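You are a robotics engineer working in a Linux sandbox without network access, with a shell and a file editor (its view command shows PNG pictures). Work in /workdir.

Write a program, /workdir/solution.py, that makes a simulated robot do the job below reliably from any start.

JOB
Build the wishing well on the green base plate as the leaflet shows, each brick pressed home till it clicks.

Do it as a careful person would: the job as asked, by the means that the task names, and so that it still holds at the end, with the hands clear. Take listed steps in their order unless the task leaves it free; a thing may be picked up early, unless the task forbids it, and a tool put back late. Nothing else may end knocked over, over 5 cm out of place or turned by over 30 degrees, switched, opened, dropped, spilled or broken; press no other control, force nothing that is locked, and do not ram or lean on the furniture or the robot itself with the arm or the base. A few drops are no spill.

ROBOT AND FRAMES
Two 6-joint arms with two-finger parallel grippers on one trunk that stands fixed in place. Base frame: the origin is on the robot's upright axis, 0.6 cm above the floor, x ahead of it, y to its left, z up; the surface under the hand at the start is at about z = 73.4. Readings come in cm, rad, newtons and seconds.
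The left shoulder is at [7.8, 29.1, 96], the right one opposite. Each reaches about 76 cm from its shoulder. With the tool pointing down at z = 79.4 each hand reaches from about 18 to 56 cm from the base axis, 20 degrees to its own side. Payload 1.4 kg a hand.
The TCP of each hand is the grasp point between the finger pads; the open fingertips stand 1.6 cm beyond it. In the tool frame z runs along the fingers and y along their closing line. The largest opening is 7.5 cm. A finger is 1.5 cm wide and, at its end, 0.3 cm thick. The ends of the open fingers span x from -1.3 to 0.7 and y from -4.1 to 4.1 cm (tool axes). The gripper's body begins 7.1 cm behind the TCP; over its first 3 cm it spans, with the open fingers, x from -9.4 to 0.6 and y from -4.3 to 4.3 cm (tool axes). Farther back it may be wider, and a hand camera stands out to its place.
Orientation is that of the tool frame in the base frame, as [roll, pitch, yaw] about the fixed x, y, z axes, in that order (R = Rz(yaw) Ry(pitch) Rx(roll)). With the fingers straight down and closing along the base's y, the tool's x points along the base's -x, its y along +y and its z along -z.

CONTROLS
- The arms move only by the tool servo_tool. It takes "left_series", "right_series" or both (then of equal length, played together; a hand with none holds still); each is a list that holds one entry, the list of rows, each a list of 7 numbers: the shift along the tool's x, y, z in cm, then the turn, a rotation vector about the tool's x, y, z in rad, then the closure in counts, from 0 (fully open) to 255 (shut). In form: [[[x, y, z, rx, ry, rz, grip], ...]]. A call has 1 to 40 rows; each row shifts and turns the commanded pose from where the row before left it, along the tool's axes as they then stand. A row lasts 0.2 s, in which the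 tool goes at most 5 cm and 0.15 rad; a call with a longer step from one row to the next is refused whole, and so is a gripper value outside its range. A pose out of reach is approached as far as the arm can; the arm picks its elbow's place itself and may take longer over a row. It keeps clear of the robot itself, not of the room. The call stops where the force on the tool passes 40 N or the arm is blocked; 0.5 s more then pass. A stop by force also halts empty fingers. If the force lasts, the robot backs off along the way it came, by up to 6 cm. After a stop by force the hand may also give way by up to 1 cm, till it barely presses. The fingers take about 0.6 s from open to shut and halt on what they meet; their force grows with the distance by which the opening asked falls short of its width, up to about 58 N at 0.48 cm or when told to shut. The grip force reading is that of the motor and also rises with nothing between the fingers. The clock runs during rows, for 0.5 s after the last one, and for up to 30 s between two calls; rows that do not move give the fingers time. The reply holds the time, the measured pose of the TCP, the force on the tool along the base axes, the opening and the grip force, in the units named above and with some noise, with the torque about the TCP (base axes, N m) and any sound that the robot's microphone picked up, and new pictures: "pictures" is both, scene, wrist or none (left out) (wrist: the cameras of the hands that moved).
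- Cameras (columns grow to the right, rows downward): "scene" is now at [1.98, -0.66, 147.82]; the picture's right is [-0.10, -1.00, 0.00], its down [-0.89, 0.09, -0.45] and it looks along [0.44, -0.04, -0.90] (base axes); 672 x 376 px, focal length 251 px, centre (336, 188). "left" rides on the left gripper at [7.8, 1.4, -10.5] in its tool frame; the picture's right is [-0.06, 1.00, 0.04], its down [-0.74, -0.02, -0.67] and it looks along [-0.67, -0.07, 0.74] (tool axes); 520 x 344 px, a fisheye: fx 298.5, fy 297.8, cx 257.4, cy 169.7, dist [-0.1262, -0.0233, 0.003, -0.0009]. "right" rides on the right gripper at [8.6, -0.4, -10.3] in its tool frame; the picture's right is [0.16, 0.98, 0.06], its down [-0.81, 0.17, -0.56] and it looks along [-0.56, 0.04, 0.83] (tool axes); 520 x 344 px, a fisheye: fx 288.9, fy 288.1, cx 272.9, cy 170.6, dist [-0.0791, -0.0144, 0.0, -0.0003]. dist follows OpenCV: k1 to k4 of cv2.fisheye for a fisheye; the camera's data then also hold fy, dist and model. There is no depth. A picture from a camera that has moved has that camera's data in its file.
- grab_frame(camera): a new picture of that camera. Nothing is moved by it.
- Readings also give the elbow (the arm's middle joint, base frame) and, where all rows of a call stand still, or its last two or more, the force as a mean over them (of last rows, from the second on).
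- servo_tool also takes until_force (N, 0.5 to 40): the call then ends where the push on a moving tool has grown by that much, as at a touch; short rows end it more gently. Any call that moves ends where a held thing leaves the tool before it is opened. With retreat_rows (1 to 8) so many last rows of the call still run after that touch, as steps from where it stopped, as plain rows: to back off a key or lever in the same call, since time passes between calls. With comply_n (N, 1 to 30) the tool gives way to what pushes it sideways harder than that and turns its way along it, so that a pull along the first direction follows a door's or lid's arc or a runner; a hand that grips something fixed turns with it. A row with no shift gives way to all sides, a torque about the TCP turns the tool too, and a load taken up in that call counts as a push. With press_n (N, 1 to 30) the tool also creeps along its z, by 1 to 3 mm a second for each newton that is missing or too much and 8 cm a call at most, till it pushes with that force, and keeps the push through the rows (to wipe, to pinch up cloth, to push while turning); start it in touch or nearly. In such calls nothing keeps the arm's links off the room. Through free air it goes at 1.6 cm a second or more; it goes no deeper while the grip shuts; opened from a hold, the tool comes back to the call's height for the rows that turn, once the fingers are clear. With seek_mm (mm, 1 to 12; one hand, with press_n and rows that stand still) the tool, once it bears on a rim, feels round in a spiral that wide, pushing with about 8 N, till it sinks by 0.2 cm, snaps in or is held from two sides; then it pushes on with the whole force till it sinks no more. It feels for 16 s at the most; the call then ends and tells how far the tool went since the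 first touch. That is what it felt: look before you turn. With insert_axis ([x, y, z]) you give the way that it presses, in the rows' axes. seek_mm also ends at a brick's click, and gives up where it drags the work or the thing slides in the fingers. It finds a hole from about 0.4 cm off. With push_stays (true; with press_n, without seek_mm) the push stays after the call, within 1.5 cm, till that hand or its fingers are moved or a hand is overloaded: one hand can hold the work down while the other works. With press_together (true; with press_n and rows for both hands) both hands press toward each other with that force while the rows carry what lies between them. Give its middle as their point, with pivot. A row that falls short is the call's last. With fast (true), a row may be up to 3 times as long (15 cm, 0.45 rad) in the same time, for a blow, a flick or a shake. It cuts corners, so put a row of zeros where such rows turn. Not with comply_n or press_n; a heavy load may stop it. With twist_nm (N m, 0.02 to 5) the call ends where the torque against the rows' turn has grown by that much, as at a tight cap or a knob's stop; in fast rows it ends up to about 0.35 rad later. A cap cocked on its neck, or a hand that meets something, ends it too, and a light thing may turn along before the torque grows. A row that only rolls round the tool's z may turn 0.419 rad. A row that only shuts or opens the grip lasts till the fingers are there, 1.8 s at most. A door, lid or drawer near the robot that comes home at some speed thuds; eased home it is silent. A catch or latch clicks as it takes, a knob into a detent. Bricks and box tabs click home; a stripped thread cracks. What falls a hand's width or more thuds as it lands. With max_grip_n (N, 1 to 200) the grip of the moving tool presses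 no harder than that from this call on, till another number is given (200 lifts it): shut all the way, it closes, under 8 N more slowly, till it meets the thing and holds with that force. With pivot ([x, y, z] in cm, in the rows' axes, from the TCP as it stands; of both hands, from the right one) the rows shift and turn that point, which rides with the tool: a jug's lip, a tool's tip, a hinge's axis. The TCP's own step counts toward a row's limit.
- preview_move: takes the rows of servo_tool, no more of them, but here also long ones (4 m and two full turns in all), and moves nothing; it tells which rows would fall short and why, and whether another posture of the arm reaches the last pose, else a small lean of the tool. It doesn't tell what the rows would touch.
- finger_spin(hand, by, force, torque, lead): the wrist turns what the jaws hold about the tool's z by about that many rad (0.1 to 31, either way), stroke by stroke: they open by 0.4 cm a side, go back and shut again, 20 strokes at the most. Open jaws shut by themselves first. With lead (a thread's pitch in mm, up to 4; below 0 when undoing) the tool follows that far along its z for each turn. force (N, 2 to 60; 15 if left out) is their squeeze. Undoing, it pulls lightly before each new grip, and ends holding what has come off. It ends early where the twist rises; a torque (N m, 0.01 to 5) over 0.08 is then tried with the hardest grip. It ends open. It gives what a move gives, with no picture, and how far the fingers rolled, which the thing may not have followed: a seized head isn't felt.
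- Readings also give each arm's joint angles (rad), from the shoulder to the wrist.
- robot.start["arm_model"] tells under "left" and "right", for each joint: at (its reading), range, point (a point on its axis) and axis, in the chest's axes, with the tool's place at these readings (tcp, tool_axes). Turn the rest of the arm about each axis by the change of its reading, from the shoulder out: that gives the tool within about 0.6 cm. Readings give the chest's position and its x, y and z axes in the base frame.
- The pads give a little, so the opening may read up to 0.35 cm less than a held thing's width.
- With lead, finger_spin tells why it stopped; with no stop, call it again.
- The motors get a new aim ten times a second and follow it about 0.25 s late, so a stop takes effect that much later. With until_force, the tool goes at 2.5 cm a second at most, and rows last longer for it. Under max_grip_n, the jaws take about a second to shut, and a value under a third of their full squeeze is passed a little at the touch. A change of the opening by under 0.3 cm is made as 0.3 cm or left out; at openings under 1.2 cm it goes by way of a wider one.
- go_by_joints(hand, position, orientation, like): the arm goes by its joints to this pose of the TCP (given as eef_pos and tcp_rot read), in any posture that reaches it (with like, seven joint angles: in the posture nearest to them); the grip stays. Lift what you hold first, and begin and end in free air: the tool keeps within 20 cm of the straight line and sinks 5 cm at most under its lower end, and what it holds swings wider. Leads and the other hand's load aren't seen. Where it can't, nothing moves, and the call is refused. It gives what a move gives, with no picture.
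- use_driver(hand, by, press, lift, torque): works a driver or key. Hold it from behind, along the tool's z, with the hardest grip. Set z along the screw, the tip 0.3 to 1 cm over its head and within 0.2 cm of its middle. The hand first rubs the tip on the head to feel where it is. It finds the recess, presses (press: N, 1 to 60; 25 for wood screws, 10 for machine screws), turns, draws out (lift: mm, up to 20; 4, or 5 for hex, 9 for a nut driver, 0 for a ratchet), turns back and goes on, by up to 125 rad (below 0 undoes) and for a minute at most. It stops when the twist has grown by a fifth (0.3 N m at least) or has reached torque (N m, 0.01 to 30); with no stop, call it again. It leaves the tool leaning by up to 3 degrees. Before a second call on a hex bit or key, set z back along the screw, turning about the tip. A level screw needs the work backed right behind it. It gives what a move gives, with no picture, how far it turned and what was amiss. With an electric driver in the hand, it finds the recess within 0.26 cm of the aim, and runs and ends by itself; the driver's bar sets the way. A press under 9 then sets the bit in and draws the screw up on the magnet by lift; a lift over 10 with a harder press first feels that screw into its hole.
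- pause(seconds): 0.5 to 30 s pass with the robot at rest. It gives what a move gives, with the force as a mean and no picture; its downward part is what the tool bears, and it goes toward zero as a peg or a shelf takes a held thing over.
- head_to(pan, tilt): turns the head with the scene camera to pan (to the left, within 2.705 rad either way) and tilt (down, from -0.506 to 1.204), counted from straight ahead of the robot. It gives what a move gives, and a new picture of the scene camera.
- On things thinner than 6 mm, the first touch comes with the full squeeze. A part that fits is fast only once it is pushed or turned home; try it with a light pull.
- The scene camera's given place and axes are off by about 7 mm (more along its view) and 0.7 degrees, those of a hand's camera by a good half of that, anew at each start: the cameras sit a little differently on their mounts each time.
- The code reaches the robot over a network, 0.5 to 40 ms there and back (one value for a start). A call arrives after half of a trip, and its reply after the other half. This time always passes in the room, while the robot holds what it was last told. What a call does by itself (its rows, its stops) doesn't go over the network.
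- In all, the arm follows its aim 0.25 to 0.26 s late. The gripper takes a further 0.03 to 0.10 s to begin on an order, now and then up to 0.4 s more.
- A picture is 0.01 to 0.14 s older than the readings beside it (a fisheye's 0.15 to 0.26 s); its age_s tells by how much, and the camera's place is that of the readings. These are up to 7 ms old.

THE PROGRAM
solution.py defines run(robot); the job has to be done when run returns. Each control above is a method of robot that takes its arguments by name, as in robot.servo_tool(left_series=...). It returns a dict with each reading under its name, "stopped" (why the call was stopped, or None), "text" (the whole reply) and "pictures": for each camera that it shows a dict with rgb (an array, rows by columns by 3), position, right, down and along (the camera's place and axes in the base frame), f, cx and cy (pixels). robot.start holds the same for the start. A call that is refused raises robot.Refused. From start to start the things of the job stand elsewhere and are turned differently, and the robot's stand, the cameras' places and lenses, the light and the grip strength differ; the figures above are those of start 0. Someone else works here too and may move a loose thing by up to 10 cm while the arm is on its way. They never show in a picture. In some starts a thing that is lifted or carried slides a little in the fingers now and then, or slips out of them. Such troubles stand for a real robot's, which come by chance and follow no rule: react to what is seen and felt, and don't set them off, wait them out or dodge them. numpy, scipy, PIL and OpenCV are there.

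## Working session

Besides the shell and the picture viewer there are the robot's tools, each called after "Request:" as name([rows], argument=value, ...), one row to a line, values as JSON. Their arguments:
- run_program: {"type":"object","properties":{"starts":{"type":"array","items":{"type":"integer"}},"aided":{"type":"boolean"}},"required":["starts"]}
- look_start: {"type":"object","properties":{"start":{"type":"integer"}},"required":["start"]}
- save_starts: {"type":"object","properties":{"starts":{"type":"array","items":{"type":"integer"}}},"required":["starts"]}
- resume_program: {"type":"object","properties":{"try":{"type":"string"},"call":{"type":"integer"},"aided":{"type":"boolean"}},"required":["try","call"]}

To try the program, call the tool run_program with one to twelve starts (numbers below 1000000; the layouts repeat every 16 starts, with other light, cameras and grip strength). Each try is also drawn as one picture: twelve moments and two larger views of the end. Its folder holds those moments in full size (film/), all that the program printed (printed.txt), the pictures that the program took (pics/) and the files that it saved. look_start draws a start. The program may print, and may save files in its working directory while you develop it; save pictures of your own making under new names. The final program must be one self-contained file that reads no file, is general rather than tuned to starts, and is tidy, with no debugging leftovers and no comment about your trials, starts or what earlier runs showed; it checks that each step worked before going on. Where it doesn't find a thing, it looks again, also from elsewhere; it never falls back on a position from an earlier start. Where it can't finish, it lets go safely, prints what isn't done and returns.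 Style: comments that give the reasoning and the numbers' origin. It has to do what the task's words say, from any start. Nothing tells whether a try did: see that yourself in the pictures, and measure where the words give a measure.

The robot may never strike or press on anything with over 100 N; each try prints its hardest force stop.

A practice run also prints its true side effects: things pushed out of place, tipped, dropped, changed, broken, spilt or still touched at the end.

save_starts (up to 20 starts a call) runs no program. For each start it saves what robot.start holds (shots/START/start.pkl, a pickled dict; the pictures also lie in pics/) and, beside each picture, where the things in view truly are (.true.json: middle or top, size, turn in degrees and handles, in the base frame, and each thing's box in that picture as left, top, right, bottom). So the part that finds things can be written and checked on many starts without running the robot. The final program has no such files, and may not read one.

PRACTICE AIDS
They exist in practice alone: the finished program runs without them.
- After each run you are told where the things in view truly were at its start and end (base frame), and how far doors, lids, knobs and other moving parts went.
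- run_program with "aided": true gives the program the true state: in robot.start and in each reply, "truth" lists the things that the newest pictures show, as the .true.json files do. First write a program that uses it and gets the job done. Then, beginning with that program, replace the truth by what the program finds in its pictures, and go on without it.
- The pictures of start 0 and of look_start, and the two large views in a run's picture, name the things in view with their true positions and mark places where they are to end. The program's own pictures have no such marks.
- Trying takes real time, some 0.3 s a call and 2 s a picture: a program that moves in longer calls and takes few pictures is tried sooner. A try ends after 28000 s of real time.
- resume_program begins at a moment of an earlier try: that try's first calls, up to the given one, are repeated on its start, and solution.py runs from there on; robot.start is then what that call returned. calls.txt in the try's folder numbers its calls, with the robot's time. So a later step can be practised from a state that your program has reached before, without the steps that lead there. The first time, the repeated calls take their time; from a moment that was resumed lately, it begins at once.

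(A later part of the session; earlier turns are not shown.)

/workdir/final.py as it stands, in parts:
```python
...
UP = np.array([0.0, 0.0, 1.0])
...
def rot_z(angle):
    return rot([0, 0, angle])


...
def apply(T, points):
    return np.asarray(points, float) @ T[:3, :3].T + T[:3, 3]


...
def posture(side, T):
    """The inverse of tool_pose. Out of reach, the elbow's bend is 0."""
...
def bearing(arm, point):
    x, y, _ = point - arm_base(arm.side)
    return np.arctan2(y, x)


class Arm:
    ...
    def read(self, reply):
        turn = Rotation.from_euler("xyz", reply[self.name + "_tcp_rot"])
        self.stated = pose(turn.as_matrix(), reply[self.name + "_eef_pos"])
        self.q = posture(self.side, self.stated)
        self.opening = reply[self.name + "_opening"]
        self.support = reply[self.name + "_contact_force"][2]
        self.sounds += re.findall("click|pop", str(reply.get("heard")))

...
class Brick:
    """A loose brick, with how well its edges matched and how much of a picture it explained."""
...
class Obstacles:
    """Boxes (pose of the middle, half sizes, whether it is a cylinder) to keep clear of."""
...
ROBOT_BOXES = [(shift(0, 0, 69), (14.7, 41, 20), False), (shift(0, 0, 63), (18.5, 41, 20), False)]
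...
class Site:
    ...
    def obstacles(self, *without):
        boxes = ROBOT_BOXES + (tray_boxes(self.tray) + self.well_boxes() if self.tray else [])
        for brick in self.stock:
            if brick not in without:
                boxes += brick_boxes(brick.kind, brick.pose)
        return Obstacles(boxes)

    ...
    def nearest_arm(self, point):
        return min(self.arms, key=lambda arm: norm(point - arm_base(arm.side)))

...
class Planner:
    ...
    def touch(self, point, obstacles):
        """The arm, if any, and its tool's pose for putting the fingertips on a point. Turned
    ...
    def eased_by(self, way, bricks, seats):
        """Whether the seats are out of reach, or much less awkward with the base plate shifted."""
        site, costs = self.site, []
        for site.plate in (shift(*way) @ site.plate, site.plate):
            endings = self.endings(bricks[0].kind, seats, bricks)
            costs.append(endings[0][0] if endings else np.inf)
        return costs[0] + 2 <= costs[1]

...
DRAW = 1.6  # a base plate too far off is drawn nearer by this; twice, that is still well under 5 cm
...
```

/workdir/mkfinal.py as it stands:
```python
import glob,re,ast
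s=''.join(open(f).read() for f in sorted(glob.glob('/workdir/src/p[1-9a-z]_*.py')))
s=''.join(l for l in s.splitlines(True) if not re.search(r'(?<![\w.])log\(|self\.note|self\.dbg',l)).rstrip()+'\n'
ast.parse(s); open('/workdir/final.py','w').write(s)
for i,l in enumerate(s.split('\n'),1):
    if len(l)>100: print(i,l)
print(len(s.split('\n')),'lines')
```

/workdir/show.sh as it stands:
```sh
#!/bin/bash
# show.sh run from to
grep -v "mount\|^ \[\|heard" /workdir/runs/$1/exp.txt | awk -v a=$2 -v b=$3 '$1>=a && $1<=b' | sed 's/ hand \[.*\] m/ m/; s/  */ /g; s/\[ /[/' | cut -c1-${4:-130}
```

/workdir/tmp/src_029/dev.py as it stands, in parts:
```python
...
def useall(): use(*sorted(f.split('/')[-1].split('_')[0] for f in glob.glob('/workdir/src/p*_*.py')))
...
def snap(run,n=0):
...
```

```bash
cd /workdir && export OMP_NUM_THREADS=1 OPENBLAS_NUM_THREADS=1 && sh mk.sh && python mkfinal.py && python tmp/lint.py final.py | grep -v "'side'"; cat > tmp/b3.py <<'E'
exec(open('src/dev.py').read()); useall()
for run,n in (('029_start132',0),('029_start132',320),('029_start132',370),('029_start148',0),('029_start148',200),('029_start148',250),('029_start148',300)):
    B=snap(run,n); S=B.site; P=B.planner; P.body=Obstacles(ROBOT_BOXES); step,kind,_=B.to_do[0]; seats=[s for a,k,s in B.to_do if (a,k)==(step,kind)]
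    middle=S.plate[:3,3]; nearer = rot_z(bearing(S.nearest_arm(middle), middle)) @ [-DRAW, 0, 0]
    top = max((apply(S.plate @ T, k.top * UP) for k, T, _ in S.well), key=lambda point: point[2] - point[0] / 100)
    a,T=P.touch(top,S.obstacles())
    print(run,n,kind.name,len(seats),P.eased_by(nearer,[Brick(kind,np.eye(4))],seats),nearer,top,a.name,posture(a.side,T))
E
python tmp/b3.py; df -h /workdir | tail -1; du -sh runs
```

```text
2312 lines
UNDEFINED .Brick.top self
unused global run
unused attrs set()
self attrs undefined set()
029_start132 0 blue tile 1 False [-1.53 -0.45  0.  ] [ 53.25 -16.09  75.05] right [ 0.38  1.08  0.8   1.26 -0.    1.51]
029_start132 320 grey 2x2 brick 2 False [-1.53 -0.46  0.  ] [ 53.5  -12.53  77.05] right [ 0.35  1.11  0.64  1.21 -0.    0.  ]
029_start132 370 grey 2x2 brick 1 True [-1.53 -0.46  0.  ] [ 50.73 -16.14  77.03] right [ 0.21  0.94  0.99  1.21 -0.   -1.51]
029_start148 0 blue tile 1 False [-1.54 -0.45  0.  ] [ 53.33 -16.11  75.1 ] right [ 0.37  1.08  0.79  1.26 -0.    1.51]
029_start148 200 grey 2x6 brick 1 False [-1.54 -0.45  0.  ] [ 52.38 -19.71  76.97] right [0.22 1.07 0.74 1.25 0.   0.  ]
029_start148 250 grey 2x2 brick 2 False [-1.53 -0.45  0.  ] [ 51.87 -13.15  77.09] right [ 0.35  1.02  0.83  1.12 -0.    0.  ]
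029_start148 300 grey 2x2 brick 2 False [-1.54 -0.44  0.  ] [ 52.09 -13.47  76.98] right [ 0.34  1.02  0.82  1.13 -0.   -0.  ]
/dev/vda        252G  9.8G   72G  12% /
8.1G	runs
```

Request:
run_program(starts=[164,180,147,163,153,158,152,145,149,150,155,157])

```text
start 164: the program ran to its end; ended at 1870 s after 1179 calls; force stops 0; side effects: none; picture: runs/030_start164/film.png
truly, at the start (base frame, cm): green base plate middle [53.6, -14.9, 74.5], turned 99.0 degrees; blue two-by-two building tile middle [65.4, -23.2, 74.3], turned 12.0 degrees; grey two-by-six brick middle [66.0, -41.8, 75.1], turned -166.0 degrees; grey two-by-six brick middle [53.9, 32.3, 74.6], turned -107.0 degrees; grey two-by-two brick middle [47.3, -4.0, 75.1], turned -80.0 degrees; grey two-by-two brick middle [51.8, -44.6, 75.1], turned 112.0 degrees; white round brick middle [45.2, 18.3, 75.1], turned -57.0 degrees; white round brick middle [41.0, 32.0, 74.6], turned 35.0 degrees; pink round brick middle [60.6, -31.3, 75.1], turned -83.0 degrees; pink round brick middle [48.4, 13.4, 75.1], turned 70.0 degrees; brown two-by-six building plate middle [49.3, -32.2, 74.5], turned -73.0 degrees; purple two-by-two brick middle [64.6, -15.6, 75.1], turned -155.0 degrees; purple two-by-two sloped brick middle [57.4, -28.0, 75.1], turned 37.0 degrees; purple two-by-two sloped brick middle [59.8, 1.8, 75.1], turned -166.0 degrees; purple two-by-two sloped brick middle [46.3, 7.6, 75.1], turned -104.0 degrees; purple two-by-two sloped brick middle [63.2, 21.0, 75.1], turned 126.0 degrees
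truly, at the end (base frame, cm): green base plate middle [50.1, -10.0, 74.5], turned 86.0 degrees; blue two-by-two building tile middle [50.1, -10.0, 74.9], turned -4.0 degrees; grey two-by-six brick middle [50.3, -6.8, 75.8], turned 176.0 degrees; grey two-by-six brick middle [49.8, -13.2, 75.8], turned -4.0 degrees; grey two-by-two brick middle [53.3, -10.3, 75.8], turned -4.0 degrees; grey two-by-two brick middle [46.9, -9.8, 75.8], turned 176.0 degrees; white round brick middle [46.9, -9.8, 77.7], turned -94.0 degrees; white round brick middle [53.3, -10.3, 77.7], turned 85.0 degrees; pink round brick middle [46.9, -9.8, 79.6], turned -4.0 degrees; pink round brick middle [53.3, -10.3, 79.6], turned 85.0 degrees; brown two-by-six building plate middle [50.1, -10.0, 80.9], turned -4.0 degrees; purple two-by-two sloped brick middle [53.3, -10.3, 82.2], turned -5.0 degrees; purple two-by-two sloped brick middle [48.5, -9.9, 84.1], turned 175.0 degrees; purple two-by-two sloped brick middle [46.9, -9.8, 82.2], turned 175.0 degrees; yellow round brick middle [50.1, -10.0, 86.0], turned -5.0 degrees
The wishing well is built.

start 180: the program ran to its end; ended at 1663 s after 1121 calls; force stops 0; side effects: none; picture: runs/030_start180/film.png
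truly, at the start (base frame, cm): green base plate middle [53.6, -14.9, 74.5], turned 99.0 degrees; blue two-by-two building tile middle [65.4, -23.2, 74.3], turned 12.0 degrees; grey two-by-six brick middle [66.0, -41.8, 75.1], turned -166.0 degrees; grey two-by-six brick middle [53.9, 32.2, 74.6], turned -107.0 degrees; grey two-by-two brick middle [47.3, -4.0, 75.1], turned -80.0 degrees; grey two-by-two brick middle [51.8, -44.6, 75.1], turned 112.0 degrees; white round brick middle [45.2, 18.3, 75.1], turned -57.0 degrees; white round brick middle [41.1, 32.0, 74.6], turned 35.0 degrees; pink round brick middle [60.6, -31.3, 75.1], turned -83.0 degrees; pink round brick middle [48.4, 13.4, 75.1], turned 70.0 degrees; brown two-by-six building plate middle [49.3, -32.2, 74.5], turned -73.0 degrees; purple two-by-two brick middle [64.6, -15.6, 75.1], turned -155.0 degrees; purple two-by-two sloped brick middle [57.4, -28.0, 75.1], turned 37.0 degrees; purple two-by-two sloped brick middle [59.8, 1.8, 75.1], turned -166.0 degrees; purple two-by-two sloped brick middle [46.3, 7.6, 75.1], turned -104.0 degrees; purple two-by-two sloped brick middle [63.2, 21.0, 75.1], turned 126.0 degrees
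truly, at the end (base frame, cm): green base plate middle [51.9, -15.2, 74.5], turned 101.0 degrees; blue two-by-two building tile middle [51.9, -15.2, 74.9], turned 11.0 degrees; grey two-by-six brick middle [51.4, -12.1, 75.8], turned -169.0 degrees; grey two-by-six brick middle [52.5, -18.4, 75.8], turned 11.0 degrees; grey two-by-two brick middle [48.8, -15.8, 75.8], turned 11.0 degrees; grey two-by-two brick middle [55.1, -14.6, 75.8], turned -169.0 degrees; white round brick middle [55.1, -14.6, 77.7], turned -79.0 degrees; white round brick middle [48.8, -15.8, 77.7], turned 101.0 degrees; pink round brick middle [55.1, -14.6, 79.6], turned -79.0 degrees; pink round brick middle [48.8, -15.8, 79.6], turned 101.0 degrees; brown two-by-six building plate middle [51.9, -15.2, 80.9], turned 11.0 degrees; purple two-by-two sloped brick middle [55.1, -14.6, 82.2], turned 11.0 degrees; purple two-by-two sloped brick middle [50.4, -15.5, 84.1], turned -169.0 degrees; purple two-by-two sloped brick middle [48.8, -15.8, 82.2], turned -169.0 degrees; purple two-by-two sloped brick middle [53.5, -14.9, 84.1], turned 11.0 degrees; yellow round brick middle [51.9, -15.2, 86.0], turned 11.0 degrees
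The wishing well is built.

start 147: the program ran to its end; ended at 930 s after 563 calls; force stops 0; side effects: none; picture: runs/030_start147/film.png
truly, at the start (base frame, cm): green base plate middle [33.0, -20.2, 75.4], turned -1.0 degrees; blue two-by-two building tile middle [41.4, -30.9, 75.2], turned 47.0 degrees; grey two-by-six brick middle [28.2, -46.9, 76.0], turned 70.0 degrees; grey two-by-six brick middle [43.1, 11.4, 76.0], turned -106.0 degrees; grey two-by-two brick middle [36.8, 9.8, 76.0], turned 115.0 degrees; grey two-by-two brick middle [44.3, -16.1, 76.0], turned -99.0 degrees; white round brick middle [52.1, 19.9, 75.5], turned -37.0 degrees; white round brick middle [41.0, -39.3, 76.0], turned 156.0 degrees; pink round brick middle [47.2, -33.5, 76.0], turned -35.0 degrees; pink round brick middle [51.5, 5.9, 76.0], turned 46.0 degrees; brown two-by-six building plate middle [28.1, -33.6, 75.4], turned -91.0 degrees; purple two-by-two brick middle [37.9, 0.4, 76.0], turned -9.0 degrees; purple two-by-two sloped brick middle [34.3, -46.7, 76.0], turned 2.0 degrees; purple two-by-two sloped brick middle [31.5, -5.6, 76.0], turned -133.0 degrees; purple two-by-two sloped brick middle [24.3, 16.7, 75.5], turned -158.0 degrees; purple two-by-two sloped brick middle [41.6, 22.0, 75.5], turned -92.0 degrees
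truly, at the end (base frame, cm): green base plate middle [32.6, -20.2, 75.4], turned -1.0 degrees; blue two-by-two building tile middle [32.6, -20.2, 75.8], turned 90.0 degrees; grey two-by-six brick middle [29.4, -20.2, 76.7], turned -91.0 degrees; grey two-by-six brick middle [35.8, -20.2, 76.7], turned -91.0 degrees; grey two-by-two brick middle [32.6, -17.0, 76.6], turned 89.0 degrees; grey two-by-two brick middle [32.5, -23.4, 76.6], turned -90.0 degrees; white round brick middle [32.6, -17.0, 78.6], turned -1.0 degrees; white round brick middle [32.5, -23.4, 78.6], turned 180.0 degrees; pink round brick middle [29.3, -22.0, 79.0], turned -47.0 degrees; pink round brick middle [51.5, 5.9, 76.0], turned 46.0 degrees; brown two-by-six building plate middle [28.1, -33.6, 75.4], turned -91.0 degrees; purple two-by-two brick middle [37.9, 0.4, 76.0], turned -9.0 degrees; purple two-by-two sloped brick middle [34.3, -46.7, 76.0], turned 2.0 degrees; purple two-by-two sloped brick middle [31.5, -5.6, 76.0], turned -133.0 degrees; purple two-by-two sloped brick middle [24.3, 16.7, 75.5], turned -158.0 degrees; purple two-by-two sloped brick middle [41.6, 22.0, 75.5], turned -92.0 degrees
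Stopped, since the fingers came down on something. Not built in: pink round brick (step 6), pink round brick (step 6), brown 2x6 plate (step 7), purple 2x2 brick (step 8), purple slope (step 8), purple slope (step 8), purple slope (step 9), purple slope (step 9), yellow round brick (step 10)

start 163: the program ran to its end; ended at 1450 s after 947 calls; force stops 0; side effects: none; picture: runs/030_start163/film.png
truly, at the start (base frame, cm): green base plate middle [33.0, -20.2, 75.4], turned -1.0 degrees; blue two-by-two building tile middle [41.4, -30.9, 75.2], turned 47.0 degrees; grey two-by-six brick middle [28.2, -46.9, 76.0], turned 70.0 degrees; grey two-by-six brick middle [43.1, 11.4, 76.0], turned -106.0 degrees; grey two-by-two brick middle [36.8, 9.8, 76.0], turned 115.0 degrees; grey two-by-two brick middle [44.3, -16.1, 76.0], turned -99.0 degrees; white round brick middle [52.1, 19.9, 75.5], turned -37.0 degrees; white round brick middle [41.0, -39.3, 76.0], turned 156.0 degrees; pink round brick middle [47.2, -33.5, 76.0], turned -35.0 degrees; pink round brick middle [51.5, 5.9, 76.0], turned 46.0 degrees; brown two-by-six building plate middle [28.1, -33.6, 75.4], turned -91.0 degrees; purple two-by-two brick middle [37.9, 0.4, 76.0], turned -9.0 degrees; purple two-by-two sloped brick middle [34.3, -46.7, 76.0], turned 2.0 degrees; purple two-by-two sloped brick middle [31.5, -5.6, 76.0], turned -133.0 degrees; purple two-by-two sloped brick middle [24.3, 16.7, 75.5], turned -158.0 degrees; purple two-by-two sloped brick middle [41.6, 22.0, 75.5], turned -92.0 degrees
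truly, at the end (base frame, cm): green base plate middle [32.6, -21.0, 75.4], turned -2.0 degrees; blue two-by-two building tile middle [32.6, -21.0, 75.8], turned 88.0 degrees; grey two-by-six brick middle [29.4, -20.9, 76.7], turned -92.0 degrees; grey two-by-six brick middle [35.8, -21.1, 76.7], turned -92.0 degrees; grey two-by-two brick middle [32.7, -17.8, 76.6], turned 88.0 degrees; grey two-by-two brick middle [32.5, -24.2, 76.6], turned -92.0 degrees; white round brick middle [32.5, -24.2, 78.6], turned -2.0 degrees; white round brick middle [32.7, -17.8, 78.6], turned 178.0 degrees; pink round brick middle [32.7, -17.8, 80.5], turned -2.0 degrees; pink round brick middle [32.5, -24.2, 80.5], turned -2.0 degrees; brown two-by-six building plate middle [32.6, -21.0, 81.8], turned 88.0 degrees; purple two-by-two brick middle [32.6, -21.0, 83.1], turned -2.0 degrees; purple two-by-two sloped brick middle [32.7, -17.8, 83.1], turned 88.0 degrees; purple two-by-two sloped brick middle [32.5, -24.2, 83.1], turned -92.0 degrees; purple two-by-two sloped brick middle [32.6, -19.4, 85.0], turned 88.0 degrees; purple two-by-two sloped brick middle [32.5, -22.6, 85.0], turned -92.0 degrees
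The wishing well is built.

start 153: the program ran to its end; ended at 1489 s after 911 calls; force stops 0; side effects: none; picture: runs/030_start153/film.png
truly, at the start (base frame, cm): green base plate middle [41.8, -11.8, 75.5], turned -79.0 degrees; blue two-by-two building tile middle [53.6, -21.5, 75.3], turned -54.0 degrees; grey two-by-six brick middle [47.7, -38.8, 76.1], turned -72.0 degrees; grey two-by-six brick middle [55.9, 15.7, 76.1], turned 41.0 degrees; grey two-by-two brick middle [53.1, -0.4, 76.1], turned -16.0 degrees; grey two-by-two brick middle [52.7, -29.9, 76.1], turned -179.0 degrees; white round brick middle [32.1, 27.0, 75.6], turned 177.0 degrees; white round brick middle [57.6, 30.5, 75.6], turned 156.0 degrees; pink round brick middle [45.2, -22.9, 76.1], turned 17.0 degrees; pink round brick middle [53.8, -6.8, 76.1], turned 173.0 degrees; brown two-by-six building plate middle [34.7, -26.8, 75.5], turned -109.0 degrees; purple two-by-two brick middle [33.6, -40.9, 76.1], turned -73.0 degrees; purple two-by-two sloped brick middle [39.7, 20.7, 76.1], turned 129.0 degrees; purple two-by-two sloped brick middle [30.9, 5.5, 75.6], turned -129.0 degrees; purple two-by-two sloped brick middle [46.4, 23.9, 76.1], turned 168.0 degrees; purple two-by-two sloped brick middle [30.5, 15.4, 75.6], turned 102.0 degrees
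truly, at the end (base frame, cm): green base plate middle [41.6, -11.6, 75.5], turned -78.0 degrees; blue two-by-two building tile middle [41.6, -11.6, 75.9], turned -78.0 degrees; grey two-by-six brick middle [38.5, -12.3, 76.8], turned 102.0 degrees; grey two-by-six brick middle [44.7, -10.9, 76.8], turned -78.0 degrees; grey two-by-two brick middle [40.9, -8.5, 76.8], turned -78.0 degrees; white round brick middle [40.9, -8.5, 78.7], turned -168.0 degrees; white round brick middle [42.3, -14.7, 78.7], turned 102.0 degrees; pink round brick middle [40.9, -8.5, 80.6], turned -168.0 degrees; brown two-by-six building plate middle [41.6, -11.6, 81.9], turned -78.0 degrees; purple two-by-two brick middle [41.6, -11.6, 83.2], turned 13.0 degrees; purple two-by-two sloped brick middle [42.0, -13.2, 85.1], turned -77.0 degrees; purple two-by-two sloped brick middle [42.3, -14.7, 83.2], turned -77.0 degrees; purple two-by-two sloped brick middle [40.9, -8.5, 83.2], turned 102.0 degrees; purple two-by-two sloped brick middle [41.3, -10.0, 85.1], turned 103.0 degrees; yellow round brick middle [41.6, -11.6, 87.0], turned -167.0 degrees
The wishing well is built.

start 158: the program ran to its end; ended at 1759 s after 1181 calls; force stops 0; side effects: none; picture: runs/030_start158/film.png
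truly, at the start (base frame, cm): green base plate middle [51.7, -16.7, 74.3], turned 81.0 degrees; blue two-by-two building tile middle [66.0, -34.1, 74.1], turned 0.0 degrees; grey two-by-six brick middle [61.0, -47.4, 74.9], turned 92.0 degrees; grey two-by-six brick middle [50.9, 9.7, 74.9], turned -143.0 degrees; grey two-by-two brick middle [63.1, 1.3, 74.9], turned -152.0 degrees; grey two-by-two brick middle [49.7, -5.6, 74.9], turned 151.0 degrees; white round brick middle [39.5, 12.0, 74.4], turned 106.0 degrees; white round brick middle [61.6, 25.4, 74.4], turned 100.0 degrees; pink round brick middle [67.8, -7.6, 74.9], turned -141.0 degrees; pink round brick middle [68.5, 8.0, 74.9], turned -178.0 degrees; brown two-by-six building plate middle [47.9, -30.9, 74.3], turned -101.0 degrees; purple two-by-two brick middle [48.9, 14.5, 74.9], turned 108.0 degrees; purple two-by-two sloped brick middle [39.1, -40.1, 74.4], turned 115.0 degrees; purple two-by-two sloped brick middle [51.6, -50.9, 74.9], turned -165.0 degrees; purple two-by-two sloped brick middle [64.1, -25.5, 74.9], turned -145.0 degrees; purple two-by-two sloped brick middle [50.7, 24.3, 74.4], turned 127.0 degrees
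truly, at the end (base frame, cm): green base plate middle [51.6, -16.5, 74.3], turned 81.0 degrees; grey two-by-six brick middle [52.1, -13.4, 75.6], turned 171.0 degrees; grey two-by-six brick middle [51.1, -19.7, 75.6], turned 171.0 degrees; grey two-by-two brick middle [54.7, -17.1, 75.6], turned -99.0 degrees; grey two-by-two brick middle [48.4, -16.0, 75.6], turned 171.0 degrees; white round brick middle [54.7, -17.0, 77.5], turned 81.0 degrees; white round brick middle [48.4, -16.0, 77.5], turned 81.0 degrees; pink round brick middle [54.7, -17.0, 79.4], turned 171.0 degrees; pink round brick middle [48.4, -16.0, 79.4], turned 171.0 degrees; brown two-by-six building plate middle [51.6, -16.5, 80.7], turned 171.0 degrees; purple two-by-two brick middle [51.6, -16.5, 82.0], turned -9.0 degrees; purple two-by-two sloped brick middle [54.8, -17.0, 82.0], turned -9.0 degrees; purple two-by-two sloped brick middle [48.4, -16.0, 82.0], turned 171.0 degrees; purple two-by-two sloped brick middle [50.0, -16.2, 83.9], turned 171.0 degrees; purple two-by-two sloped brick middle [53.2, -16.7, 83.9], turned -9.0 degrees; yellow round brick middle [51.6, -16.5, 85.8], turned -99.0 degrees
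The wishing well is built.

start 152: the program ran to its end; ended at 1368 s after 930 calls; force stops 0; side effects: none; picture: runs/030_start152/film.png
truly, at the start (base frame, cm): green base plate middle [38.7, 4.9, 75.7], turned 83.0 degrees; blue two-by-two building tile middle [48.2, -12.8, 75.5], turned -159.0 degrees; grey two-by-six brick middle [38.9, -29.8, 76.4], turned -20.0 degrees; grey two-by-six brick middle [47.2, 28.8, 76.4], turned 178.0 degrees; grey two-by-two brick middle [37.8, 23.5, 76.4], turned -67.0 degrees; grey two-by-two brick middle [42.8, 18.2, 76.4], turned 44.0 degrees; white round brick middle [32.1, 31.4, 76.4], turned 15.0 degrees; white round brick middle [39.8, 35.7, 76.4], turned -30.0 degrees; pink round brick middle [44.2, -23.8, 76.4], turned 162.0 degrees; pink round brick middle [50.1, 11.2, 76.4], turned 108.0 degrees; brown two-by-six building plate middle [36.2, -8.6, 75.7], turned -163.0 degrees; purple two-by-two brick middle [24.2, 36.0, 75.9], turned 138.0 degrees; purple two-by-two sloped brick middle [26.3, -19.8, 75.9], turned -16.0 degrees; purple two-by-two sloped brick middle [27.1, 0.3, 75.9], turned 156.0 degrees; purple two-by-two sloped brick middle [23.4, 28.6, 75.9], turned -32.0 degrees; purple two-by-two sloped brick middle [51.8, -2.7, 76.4], turned 168.0 degrees
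truly, at the end (base frame, cm): green base plate middle [37.8, 4.3, 75.7], turned 81.0 degrees; blue two-by-two building tile middle [37.8, 4.3, 76.2], turned 171.0 degrees; grey two-by-six brick middle [37.2, 1.1, 77.0], turned -9.0 degrees; grey two-by-six brick middle [38.3, 7.4, 77.0], turned 171.0 degrees; grey two-by-two brick middle [40.9, 3.8, 77.0], turned 171.0 degrees; grey two-by-two brick middle [34.6, 4.8, 77.0], turned -9.0 degrees; white round brick middle [34.6, 4.8, 78.9], turned -100.0 degrees; white round brick middle [40.9, 3.8, 78.9], turned -99.0 degrees; pink round brick middle [34.6, 4.8, 80.9], turned 170.0 degrees; pink round brick middle [40.9, 3.8, 80.8], turned 81.0 degrees; brown two-by-six building plate middle [37.8, 4.3, 82.1], turned 170.0 degrees; purple two-by-two brick middle [37.8, 4.3, 83.4], turned 80.0 degrees; purple two-by-two sloped brick middle [40.9, 3.8, 83.4], turned -10.0 degrees; purple two-by-two sloped brick middle [36.2, 4.6, 85.3], turned 170.0 degrees; purple two-by-two sloped brick middle [39.3, 4.1, 85.3], turned -10.0 degrees; purple two-by-two sloped brick middle [34.6, 4.9, 83.4], turned 170.0 degrees
The wishing well is built.

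start 145: the program ran to its end; ended at 1404 s after 976 calls; force stops 0; side effects: none; picture: runs/030_start145/film.png
truly, at the start (base frame, cm): green base plate middle [49.9, -16.6, 75.6], turned 161.0 degrees; blue two-by-two building tile middle [52.4, -28.1, 75.3], turned -99.0 degrees; grey two-by-six brick middle [41.8, -46.5, 76.2], turned -71.0 degrees; grey two-by-six brick middle [58.8, 14.8, 76.2], turned -34.0 degrees; grey two-by-two brick middle [50.3, -4.2, 76.2], turned 159.0 degrees; grey two-by-two brick middle [48.2, -47.4, 76.2], turned -70.0 degrees; white round brick middle [48.9, 11.0, 76.2], turned 11.0 degrees; white round brick middle [42.0, 12.2, 76.2], turned -61.0 degrees; pink round brick middle [59.4, -0.2, 76.2], turned 122.0 degrees; pink round brick middle [58.8, -25.2, 76.2], turned 133.0 degrees; brown two-by-six building plate middle [39.6, -30.9, 75.6], turned -74.0 degrees; purple two-by-two brick middle [51.3, 18.9, 76.2], turned -53.0 degrees; purple two-by-two sloped brick middle [30.0, -29.0, 75.7], turned -54.0 degrees; purple two-by-two sloped brick middle [33.1, -4.8, 75.7], turned -151.0 degrees; purple two-by-two sloped brick middle [51.4, 26.9, 75.7], turned 68.0 degrees; purple two-by-two sloped brick middle [34.3, 25.9, 75.7], turned -153.0 degrees
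truly, at the end (base frame, cm): green base plate middle [49.6, -16.7, 75.6], turned 160.0 degrees; grey two-by-six brick middle [48.5, -19.7, 76.9], turned -20.0 degrees; grey two-by-six brick middle [50.6, -13.7, 76.8], turned -20.0 degrees; grey two-by-two brick middle [46.5, -15.6, 76.8], turned 70.0 degrees; white round brick middle [46.5, -15.6, 78.8], turned -20.0 degrees; purple two-by-two sloped brick middle [46.5, -15.6, 83.2], turned 160.0 degrees; purple two-by-two sloped brick middle [51.0, -17.3, 85.2], turned -20.0 degrees; purple two-by-two sloped brick middle [48.0, -16.2, 85.2], turned 160.0 degrees; yellow round brick middle [49.5, -16.7, 87.1], turned 70.0 degrees
The wishing well is built.

start 149: the program ran to its end; ended at 1560 s after 1069 calls; force stops 0; side effects: none; picture: runs/030_start149/film.png
truly, at the start (base frame, cm): green base plate middle [48.7, -16.4, 74.3], turned 100.0 degrees; blue two-by-two building tile middle [47.0, -27.5, 74.1], turned -110.0 degrees; grey two-by-six brick middle [40.6, -45.2, 75.0], turned 98.0 degrees; grey two-by-six brick middle [61.9, 6.9, 75.0], turned 94.0 degrees; grey two-by-two brick middle [58.4, -4.1, 75.0], turned 158.0 degrees; grey two-by-two brick middle [48.8, -50.8, 75.0], turned 180.0 degrees; white round brick middle [39.5, 28.7, 74.5], turned 25.0 degrees; white round brick middle [60.1, -22.2, 75.0], turned 170.0 degrees; pink round brick middle [49.6, -40.1, 75.0], turned 38.0 degrees; pink round brick middle [58.6, 19.6, 75.0], turned -156.0 degrees; brown two-by-six building plate middle [41.0, -32.9, 74.3], turned -90.0 degrees; purple two-by-two brick middle [35.2, 13.3, 74.5], turned -73.0 degrees; purple two-by-two sloped brick middle [51.3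, -0.3, 75.0], turned 25.0 degrees; purple two-by-two sloped brick middle [33.2, 3.2, 74.5], turned -165.0 degrees; purple two-by-two sloped brick middle [48.5, 17.6, 75.0], turned 76.0 degrees; purple two-by-two sloped brick middle [46.4, 10.9, 75.0], turned 12.0 degrees
truly, at the end (base frame, cm): green base plate middle [48.1, -15.8, 74.3], turned 102.0 degrees; grey two-by-six brick middle [48.8, -19.0, 75.6], turned -168.0 degrees; grey two-by-six brick middle [47.5, -12.7, 75.6], turned 12.0 degrees; grey two-by-two brick middle [45.0, -16.5, 75.6], turned 12.0 degrees; white round brick middle [45.0, -16.5, 77.5], turned 12.0 degrees; purple two-by-two sloped brick middle [45.0, -16.5, 82.0], turned -168.0 degrees; purple two-by-two sloped brick middle [46.5, -16.2, 83.9], turned -168.0 degrees; yellow round brick middle [48.1, -15.8, 85.9], turned -168.0 degrees
The wishing well is built.

start 150: the program ran to its end; ended at 1545 s after 973 calls; force stops 0; side effects: none; picture: runs/030_start150/film.png
truly, at the start (base frame, cm): green base plate middle [44.6, -6.3, 75.0], turned 110.0 degrees; blue two-by-two building tile middle [57.2, -10.5, 74.8], turned 21.0 degrees; grey two-by-six brick middle [56.7, -33.0, 75.7], turned -130.0 degrees; grey two-by-six brick middle [40.9, 20.1, 75.7], turned 20.0 degrees; grey two-by-two brick middle [59.9, -22.7, 75.7], turned -137.0 degrees; grey two-by-two brick middle [48.1, -35.8, 75.7], turned -26.0 degrees; white round brick middle [27.7, 21.2, 75.2], turned 102.0 degrees; white round brick middle [28.8, 15.1, 75.2], turned -105.0 degrees; pink round brick middle [54.2, 20.6, 75.7], turned -154.0 degrees; pink round brick middle [38.3, 9.3, 75.7], turned 120.0 degrees; brown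 two-by-six building plate middle [41.0, -26.4, 75.0], turned -81.0 degrees; purple two-by-two brick middle [39.9, 27.7, 75.7], turned -87.0 degrees; purple two-by-two sloped brick middle [56.0, 11.8, 75.7], turned -157.0 degrees; purple two-by-two sloped brick middle [49.7, -18.8, 75.7], turned 13.0 degrees; purple two-by-two sloped brick middle [57.6, 5.7, 75.7], turned -27.0 degrees; purple two-by-two sloped brick middle [30.9, 37.2, 75.2], turned 39.0 degrees
truly, at the end (base frame, cm): green base plate middle [43.1, -10.0, 75.0], turned 97.0 degrees; blue two-by-two building tile middle [43.1, -10.0, 75.5], turned 7.0 degrees; grey two-by-six brick middle [46.3, -9.6, 76.3], turned -83.0 degrees; grey two-by-six brick middle [40.0, -10.3, 76.3], turned -83.0 degrees; grey two-by-two brick middle [42.8, -6.8, 76.3], turned -173.0 degrees; grey two-by-two brick middle [43.5, -13.1, 76.3], turned 7.0 degrees; white round brick middle [42.8, -6.8, 78.2], turned -173.0 degrees; white round brick middle [43.5, -13.1, 78.2], turned -173.0 degrees; pink round brick middle [42.7, -6.8, 80.2], turned 97.0 degrees; brown two-by-six building plate middle [43.1, -10.0, 81.5], turned 97.0 degrees; purple two-by-two brick middle [43.1, -10.0, 82.7], turned -83.0 degrees; purple two-by-two sloped brick middle [43.5, -13.1, 82.7], turned -83.0 degrees; purple two-by-two sloped brick middle [42.7, -6.8, 82.7], turned 97.0 degrees; purple two-by-two sloped brick middle [43.3, -11.5, 84.7], turned -83.0 degrees; purple two-by-two sloped brick middle [42.9, -8.4, 84.7], turned 97.0 degrees; yellow round brick middle [43.1, -10.0, 86.6], turned -173.0 degrees
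The wishing well is built.

start 155: the program ran to its end; ended at 1501 s after 901 calls; force stops 0; side effects: none; picture: runs/030_start155/film.png
truly, at the start (base frame, cm): green base plate middle [42.2, 2.6, 74.1], turned 17.0 degrees; blue two-by-two building tile middle [50.0, -7.1, 73.9], turned 139.0 degrees; grey two-by-six brick middle [50.7, -26.6, 74.8], turned 173.0 degrees; grey two-by-six brick middle [39.1, 36.0, 74.8], turned -178.0 degrees; grey two-by-two brick middle [56.5, 5.5, 74.8], turned 10.0 degrees; grey two-by-two brick middle [53.6, 30.4, 74.8], turned 113.0 degrees; white round brick middle [25.7, 44.5, 74.3], turned -92.0 degrees; white round brick middle [40.9, 28.4, 74.8], turned 44.0 degrees; pink round brick middle [34.2, 25.7, 74.8], turned -111.0 degrees; pink round brick middle [38.3, -31.0, 74.8], turned 147.0 degrees; brown two-by-six building plate middle [40.5, -13.2, 74.1], turned -145.0 degrees; purple two-by-two brick middle [42.6, 46.5, 74.3], turned 156.0 degrees; purple two-by-two sloped brick middle [29.4, -16.5, 74.3], turned -85.0 degrees; purple two-by-two sloped brick middle [27.7, 20.4, 74.3], turned -86.0 degrees; purple two-by-two sloped brick middle [51.2, -13.1, 74.8], turned -36.0 degrees; purple two-by-two sloped brick middle [26.6, 31.6, 74.3], turned 165.0 degrees
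truly, at the end (base frame, cm): green base plate middle [40.8, 3.9, 74.1], turned 18.0 degrees; blue two-by-two building tile middle [40.8, 3.9, 74.6], turned -162.0 degrees; grey two-by-six brick middle [41.8, 0.9, 75.4], turned -162.0 degrees; grey two-by-six brick middle [39.8, 6.9, 75.4], turned -162.0 degrees; grey two-by-two brick middle [43.8, 4.9, 75.4], turned -72.0 degrees; grey two-by-two brick middle [37.7, 2.9, 75.4], turned 18.0 degrees; white round brick middle [37.7, 2.9, 77.3], turned -162.0 degrees; white round brick middle [43.8, 4.9, 77.3], turned 18.0 degrees; pink round brick middle [43.8, 4.9, 79.2], turned -162.0 degrees; pink round brick middle [37.7, 2.9, 79.2], turned -162.0 degrees; brown two-by-six building plate middle [40.8, 3.9, 80.5], turned -162.0 degrees; purple two-by-two brick middle [40.8, 3.9, 81.8], turned 108.0 degrees; purple two-by-two sloped brick middle [37.7, 2.9, 81.8], turned -162.0 degrees; purple two-by-two sloped brick middle [39.2, 3.5, 83.7], turned -162.0 degrees; purple two-by-two sloped brick middle [43.8, 4.9, 81.8], turned 18.0 degrees; purple two-by-two sloped brick middle [42.3, 4.4, 83.7], turned 18.0 degrees
The wishing well is built.

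start 157: the program ran to its end; ended at 1335 s after 926 calls; force stops 1, the hardest at 40 N; side effects: none; picture: runs/030_start157/film.png
truly, at the start (base frame, cm): green base plate middle [39.8, -19.9, 74.3], turned 85.0 degrees; blue two-by-two building tile middle [52.2, -34.4, 74.1], turned -179.0 degrees; grey two-by-six brick middle [36.6, -52.6, 74.9], turned 2.0 degrees; grey two-by-six brick middle [54.6, 12.3, 74.9], turned 173.0 degrees; grey two-by-two brick middle [55.5, -12.9, 74.9], turned 2.0 degrees; grey two-by-two brick middle [52.2, -5.4, 74.9], turned -172.0 degrees; white round brick middle [52.7, -25.4, 74.9], turned -76.0 degrees; white round brick middle [33.5, 25.1, 74.4], turned -162.0 degrees; pink round brick middle [37.5, -47.0, 74.9], turned -36.0 degrees; pink round brick middle [45.9, 8.4, 74.9], turned -134.0 degrees; brown two-by-six building plate middle [36.9, -33.7, 74.3], turned -109.0 degrees; purple two-by-two brick middle [31.4, 6.5, 74.4], turned 106.0 degrees; purple two-by-two sloped brick middle [27.2, -41.3, 74.4], turned -160.0 degrees; purple two-by-two sloped brick middle [30.1, -3.8, 74.4], turned 30.0 degrees; purple two-by-two sloped brick middle [31.9, 14.4, 74.4], turned -14.0 degrees; purple two-by-two sloped brick middle [45.2, 21.8, 74.4], turned -149.0 degrees
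truly, at the end (base frame, cm): green base plate middle [39.6, -19.9, 74.3], turned 84.0 degrees; grey two-by-six brick middle [39.3, -23.1, 75.6], turned -6.0 degrees; grey two-by-six brick middle [40.0, -16.7, 75.6], turned 174.0 degrees; grey two-by-two brick middle [36.5, -19.5, 75.5], turned 84.0 degrees; purple two-by-two sloped brick middle [36.5, -19.5, 81.9], turned 173.0 degrees; purple two-by-two sloped brick middle [38.1, -19.7, 83.9], turned 173.0 degrees; purple two-by-two sloped brick middle [41.2, -20.1, 83.9], turned -6.0 degrees; yellow round brick middle [39.7, -19.9, 85.8], turned -6.0 degrees
The wishing well is built.
```

```bash
cd /workdir; sh show.sh 030_start147 415 563 140; grep -H "TROUBLE\|raked\|REGRASP\|JAMM\|relocate\|well sure" runs/030_*/exp.txt | grep -v start147 | sed 's/runs.030_start//; s/.exp.txt//; s/  */ /g' | awk '!/well sure/ || $NF>0.8' | cut -c1-130
```

```text
415 miss [1.8 1.1 31.3| 0.7 -1.3 -0.8] m0.50
417 miss [-0.7 -0.2 11.4| 0.3 -0.0 -0.5] m0.48
421 miss [1.2 -0.7 3.4| 0.0 -0.2 -0.4] m0.48
421 rests [1.6 0.1 4.2]
424 slide 0 1.2 [-3.8 0.9 -1. ]
426 miss [-0.4 -0.7 2.7| 0.2 0.3 -0.3] m0.49
426 rests [-0. -0. 3.3]
428 press 16 ['click'] [-2.3 0.7 -6. ]
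433 check [0.1 0.1 0.6|-0.9 0.6 0.1] rawz 0.8 m0.64 ['click']
433 STEP 6 pink round brick t=682 cost 0.0 [47.01 -33.29 75.46]
437 hover [('pink round brick', 0.63, 1, array([0., -0., -0.]))]
437 grasp right 10 0 cost 0.0 seat
439 refine [-0.3 -0.0 0.4|-0.2 0.1 -0.3] 0.57
443 down 0.82 F 1.1 False
444 refine [-1.0 -0.2 0.4| 0.1 -0.3 -0.6] 0.59
447 shut [-0.5 -0.0 0.4|-0.0 -0.1 0.0] 3.04
449 load [-0.5 -0.2 -0.1|-0.9 1.0 -1.3] m0.49
451 miss [-0.5 -1.3 20.4| 0.3 1.0 -1.4] m0.45
453 miss [0.5 1.1 10.1| 0.0 0.0 -0.0] m0.45
458 miss [-0.5 -0.0 2.9|-0.1 -0.1 0.2] m0.49
458 rests [-0.5 -0.2 2.7]
460 slide 0 0.8 [1.6 0.9 -0. ]
462 miss [-0.6 0.1 3.0|-0.1 -0.1 -0.0] m0.48
462 rests [-0.5 -0.2 2.7]
465 press 23 [] [-1.4 -0.7 -1.2]
471 check [-5.6 0.2 -5.2|-3.6 -3.9 -2.5] rawz -5.2 m0.39 []
471 TROUBLE the pink round brick is not on its seat
472 STEP 6 pink round brick t=737 cost 0.0 [32.01 -17.17 80.38]
474 hover [('pink round brick', 0.82, 22, array([-1. , -0.7, -0.2]))]
474 grasp right 10 0 cost 0.1 seat
476 refine [0.4 -1.4 -2.4|-1.2 -1.0 0.2] 0.65
481 down 0.97 F 1.1 False
482 refine [0.5 1.0 1.9|-0.5 0.2 -0.3] 0.53
485 shut [0.0 -0.0 0.2| 0.0 0.2 0.0] 3.07
487 load [-0.2 0.0 0.0| 0.0 0.1 0.1] m0.58
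489 miss [-0.2 -0.7 20.8| 0.1 0.1 0.1] m0.55
491 miss [0.2 1.6 7.2| 0.5 0.2 -1.1] m0.52
495 miss [0.2 0.7 2.8| 0.4 0.3 -0.3] m0.54
495 rests [0.3 0.6 2.7]
497 slide 0 0.8 [-1.6 -1.2 -0.1]
499 miss [0.2 0.6 2.7| 0.2 -0.0 0.3] m0.54
499 rests [0.2 0.5 2.7]
502 press 23 [] [-1.3 0.1 -1.4]
508 check [0.0 -0.2 -3.1|-2.4 -0.9 0.1] rawz -3.1 m0.31 []
508 TROUBLE the pink round brick is not on its seat
509 STEP 6 pink round brick t=782 cost 0.0 [32.04 -17.17 80.41]
511 hover []
511 TROUBLE the pink round brick is not where it was
514 sweep [32. -17. 75.] 9 [(array([ 29., -22., 79.]), 0.85, 179)]
514 STEP 6 pink round brick t=791 cost 71.3 [28.51 -22.17 78.98]
516 hover [('pink round brick', 0.92, 175, array([-0. , -0.1, 0.2]))]
516 grasp right 135 0 cost 67.1 [38.43 -33.01 76.4 ]
518 refine [-0.1 -0.1 -1.2| 0.0 -0.1 0.0] 0.91
523 down 1.56 F 4.2 True
523 TROUBLE the fingers came down on something
524 STEP 6 pink round brick t=830 cost 70.2 [28.47 -22.2 79.26]
526 hover [('pink round brick', 0.91, 175, array([-0., 0., -0.]))]
526 grasp right 135 0 cost 70.1 [38.43 -33.01 76.4 ]
528 refine [0.0 0.4 -0.6|-0.0 -0.0 -1.3] 0.90
533 down 1.56 F 3.6 True
533 TROUBLE the fingers came down on something
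534 STEP 6 pink round brick t=848 cost 67.3 [28.47 -22.19 79.28]
536 hover [('pink round brick', 0.86, 177, array([0.1, 0.1, -0.1]))]
536 grasp right 135 0 cost 71.2 [38.43 -33.01 76.4 ]
538 refine [-0.7 -0.6 -0.4| 0.1 0.1 -1.0] 0.90
542 down 1.43 F 2.8 True
542 TROUBLE the fingers came down on something
543 STEP 6 pink round brick t=873 cost 71.2 [28.46 -22.13 79.22]
545 hover [('pink round brick', 0.92, 177, array([0.1, -0.1, 0.1]))]
545 grasp right 135 0 cost 72.2 [38.43 -33.01 76.4 ]
547 refine [1.7 -0.5 0.8|-0.0 0.1 -0.9] 0.75
551 down 1.78 F 5.1 True
551 TROUBLE the fingers came down on something
552 STEP 6 pink round brick t=895 cost 71.4 [28.49 -22.03 79.19]
554 hover [('pink round brick', 0.9, 177, array([0.2, 0.4, -0. ]))]
554 grasp right 135 0 cost 68.8 [41.08 -27.43 76.4 ]
556 refine [0.2 3.2 -0.5|-0.3 0.1 1.9] 0.89
560 down 1.27 F 2.6 True
560 TROUBLE the fingers came down on something
563 END sim 930 s cpu 254 s real 2121 s
149:176 raked [-8.66 5. 0. ] [ 0.53 -0.25 0.33] [-8.8 4.92 -0.4 ]
150:299 raked [-1.38 -0.8 0. ] [ 0.03 -0. -0.45] [-0.74 -0.43 0.01]
150:302 relocate 1.06 [-0.62 0.11 -0.13]
150:311 raked [-1.38 -0.81 0. ] [-0.08 0.1 -0.36] [-0.34 -0.27 0.05]
150:314 relocate 1.06 [-0.89 -1.17 -0.07]
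150:756 REGRASP
152:571 REGRASP
153:761 REGRASP
155:222 TROUBLE the grey 2x6 brick is not where it was
155:575 well sure 0.94 jump 1.0
157:132 TROUBLE the right arm stopped (stopped in row 4 (right hand): the force on the tool passed its limit at 40 N (the readings
157:219 REGRASP
157:281 TROUBLE the grey 2x2 brick is not where it was
158: 40 TROUBLE the blue tile has moved
158:358 raked [-8.66 5. 0. ] [ 0.56 -0.22 0.59] [-8.26 4.78 -0.01]
158:550 raked [-6. 0. 0.] [0.79 0.38 0.09] [-5.43 -0.18 -0.02]
158:626 raked [-6.93 4. 0. ] [ 0.81 -0.38 0.04] [-6.75 3.48 0.08]
158:967 TROUBLE the purple slope does not come to rest over its seat
158:1114 raked [-3.46 -2. 0. ] [ 0.67 -0.21 0.24] [-2.98 -1.71 0.09]
164:221 well sure 1.04 jump 0.9
164:405 raked [-1.53 -0.45 0. ] [-0. -0.03 -0.52] [-0.68 -0.08 0.02]
164:408 relocate 1.04 [-0.18 -0.36 -0.05]
164:418 raked [-1.54 -0.45 0. ] [-0.02 -0.11 -0.05] [-0.69 -0.25 0.07]
164:421 relocate 1.02 [ 0.22 -0.28 -0.04]
164:459 well sure 0.96 jump 0.9
164:472 well sure 0.95 jump 1.2
164:475 well sure 0.96 jump 1.1
164:485 TROUBLE the base plate is not where it was
164:489 relocate 0.77 [-1.74 0.78 0.09]
164:491 relocate 1.01 [-1.86 1.17 -0.18]
164:610 TROUBLE the fingers came down on something
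164:1065 raked [-6.93 4. 0. ] [ 0.65 -0.37 0.12] [-6.61 3.59 -0.01]
164:1132 TROUBLE the fingers came down on something
164:1142 TROUBLE the fingers came down on something
180:406 raked [-1.53 -0.45 0. ] [-0.18 -0. -0.06] [-1.03 -0.17 0.04]
180:409 relocate 1.07 [ 0.02 -0.27 -0.14]
180:419 raked [-1.54 -0.45 0. ] [-0.12 -0.18 -0.45] [-0.76 -0.12 0.1 ]
180:422 relocate 1.04 [-0.26 -0.53 -0.08]
180:995 raked [-6.93 4. 0. ] [ 0.57 -0.45 0.08] [-6.6 3.77 -0.05]
```

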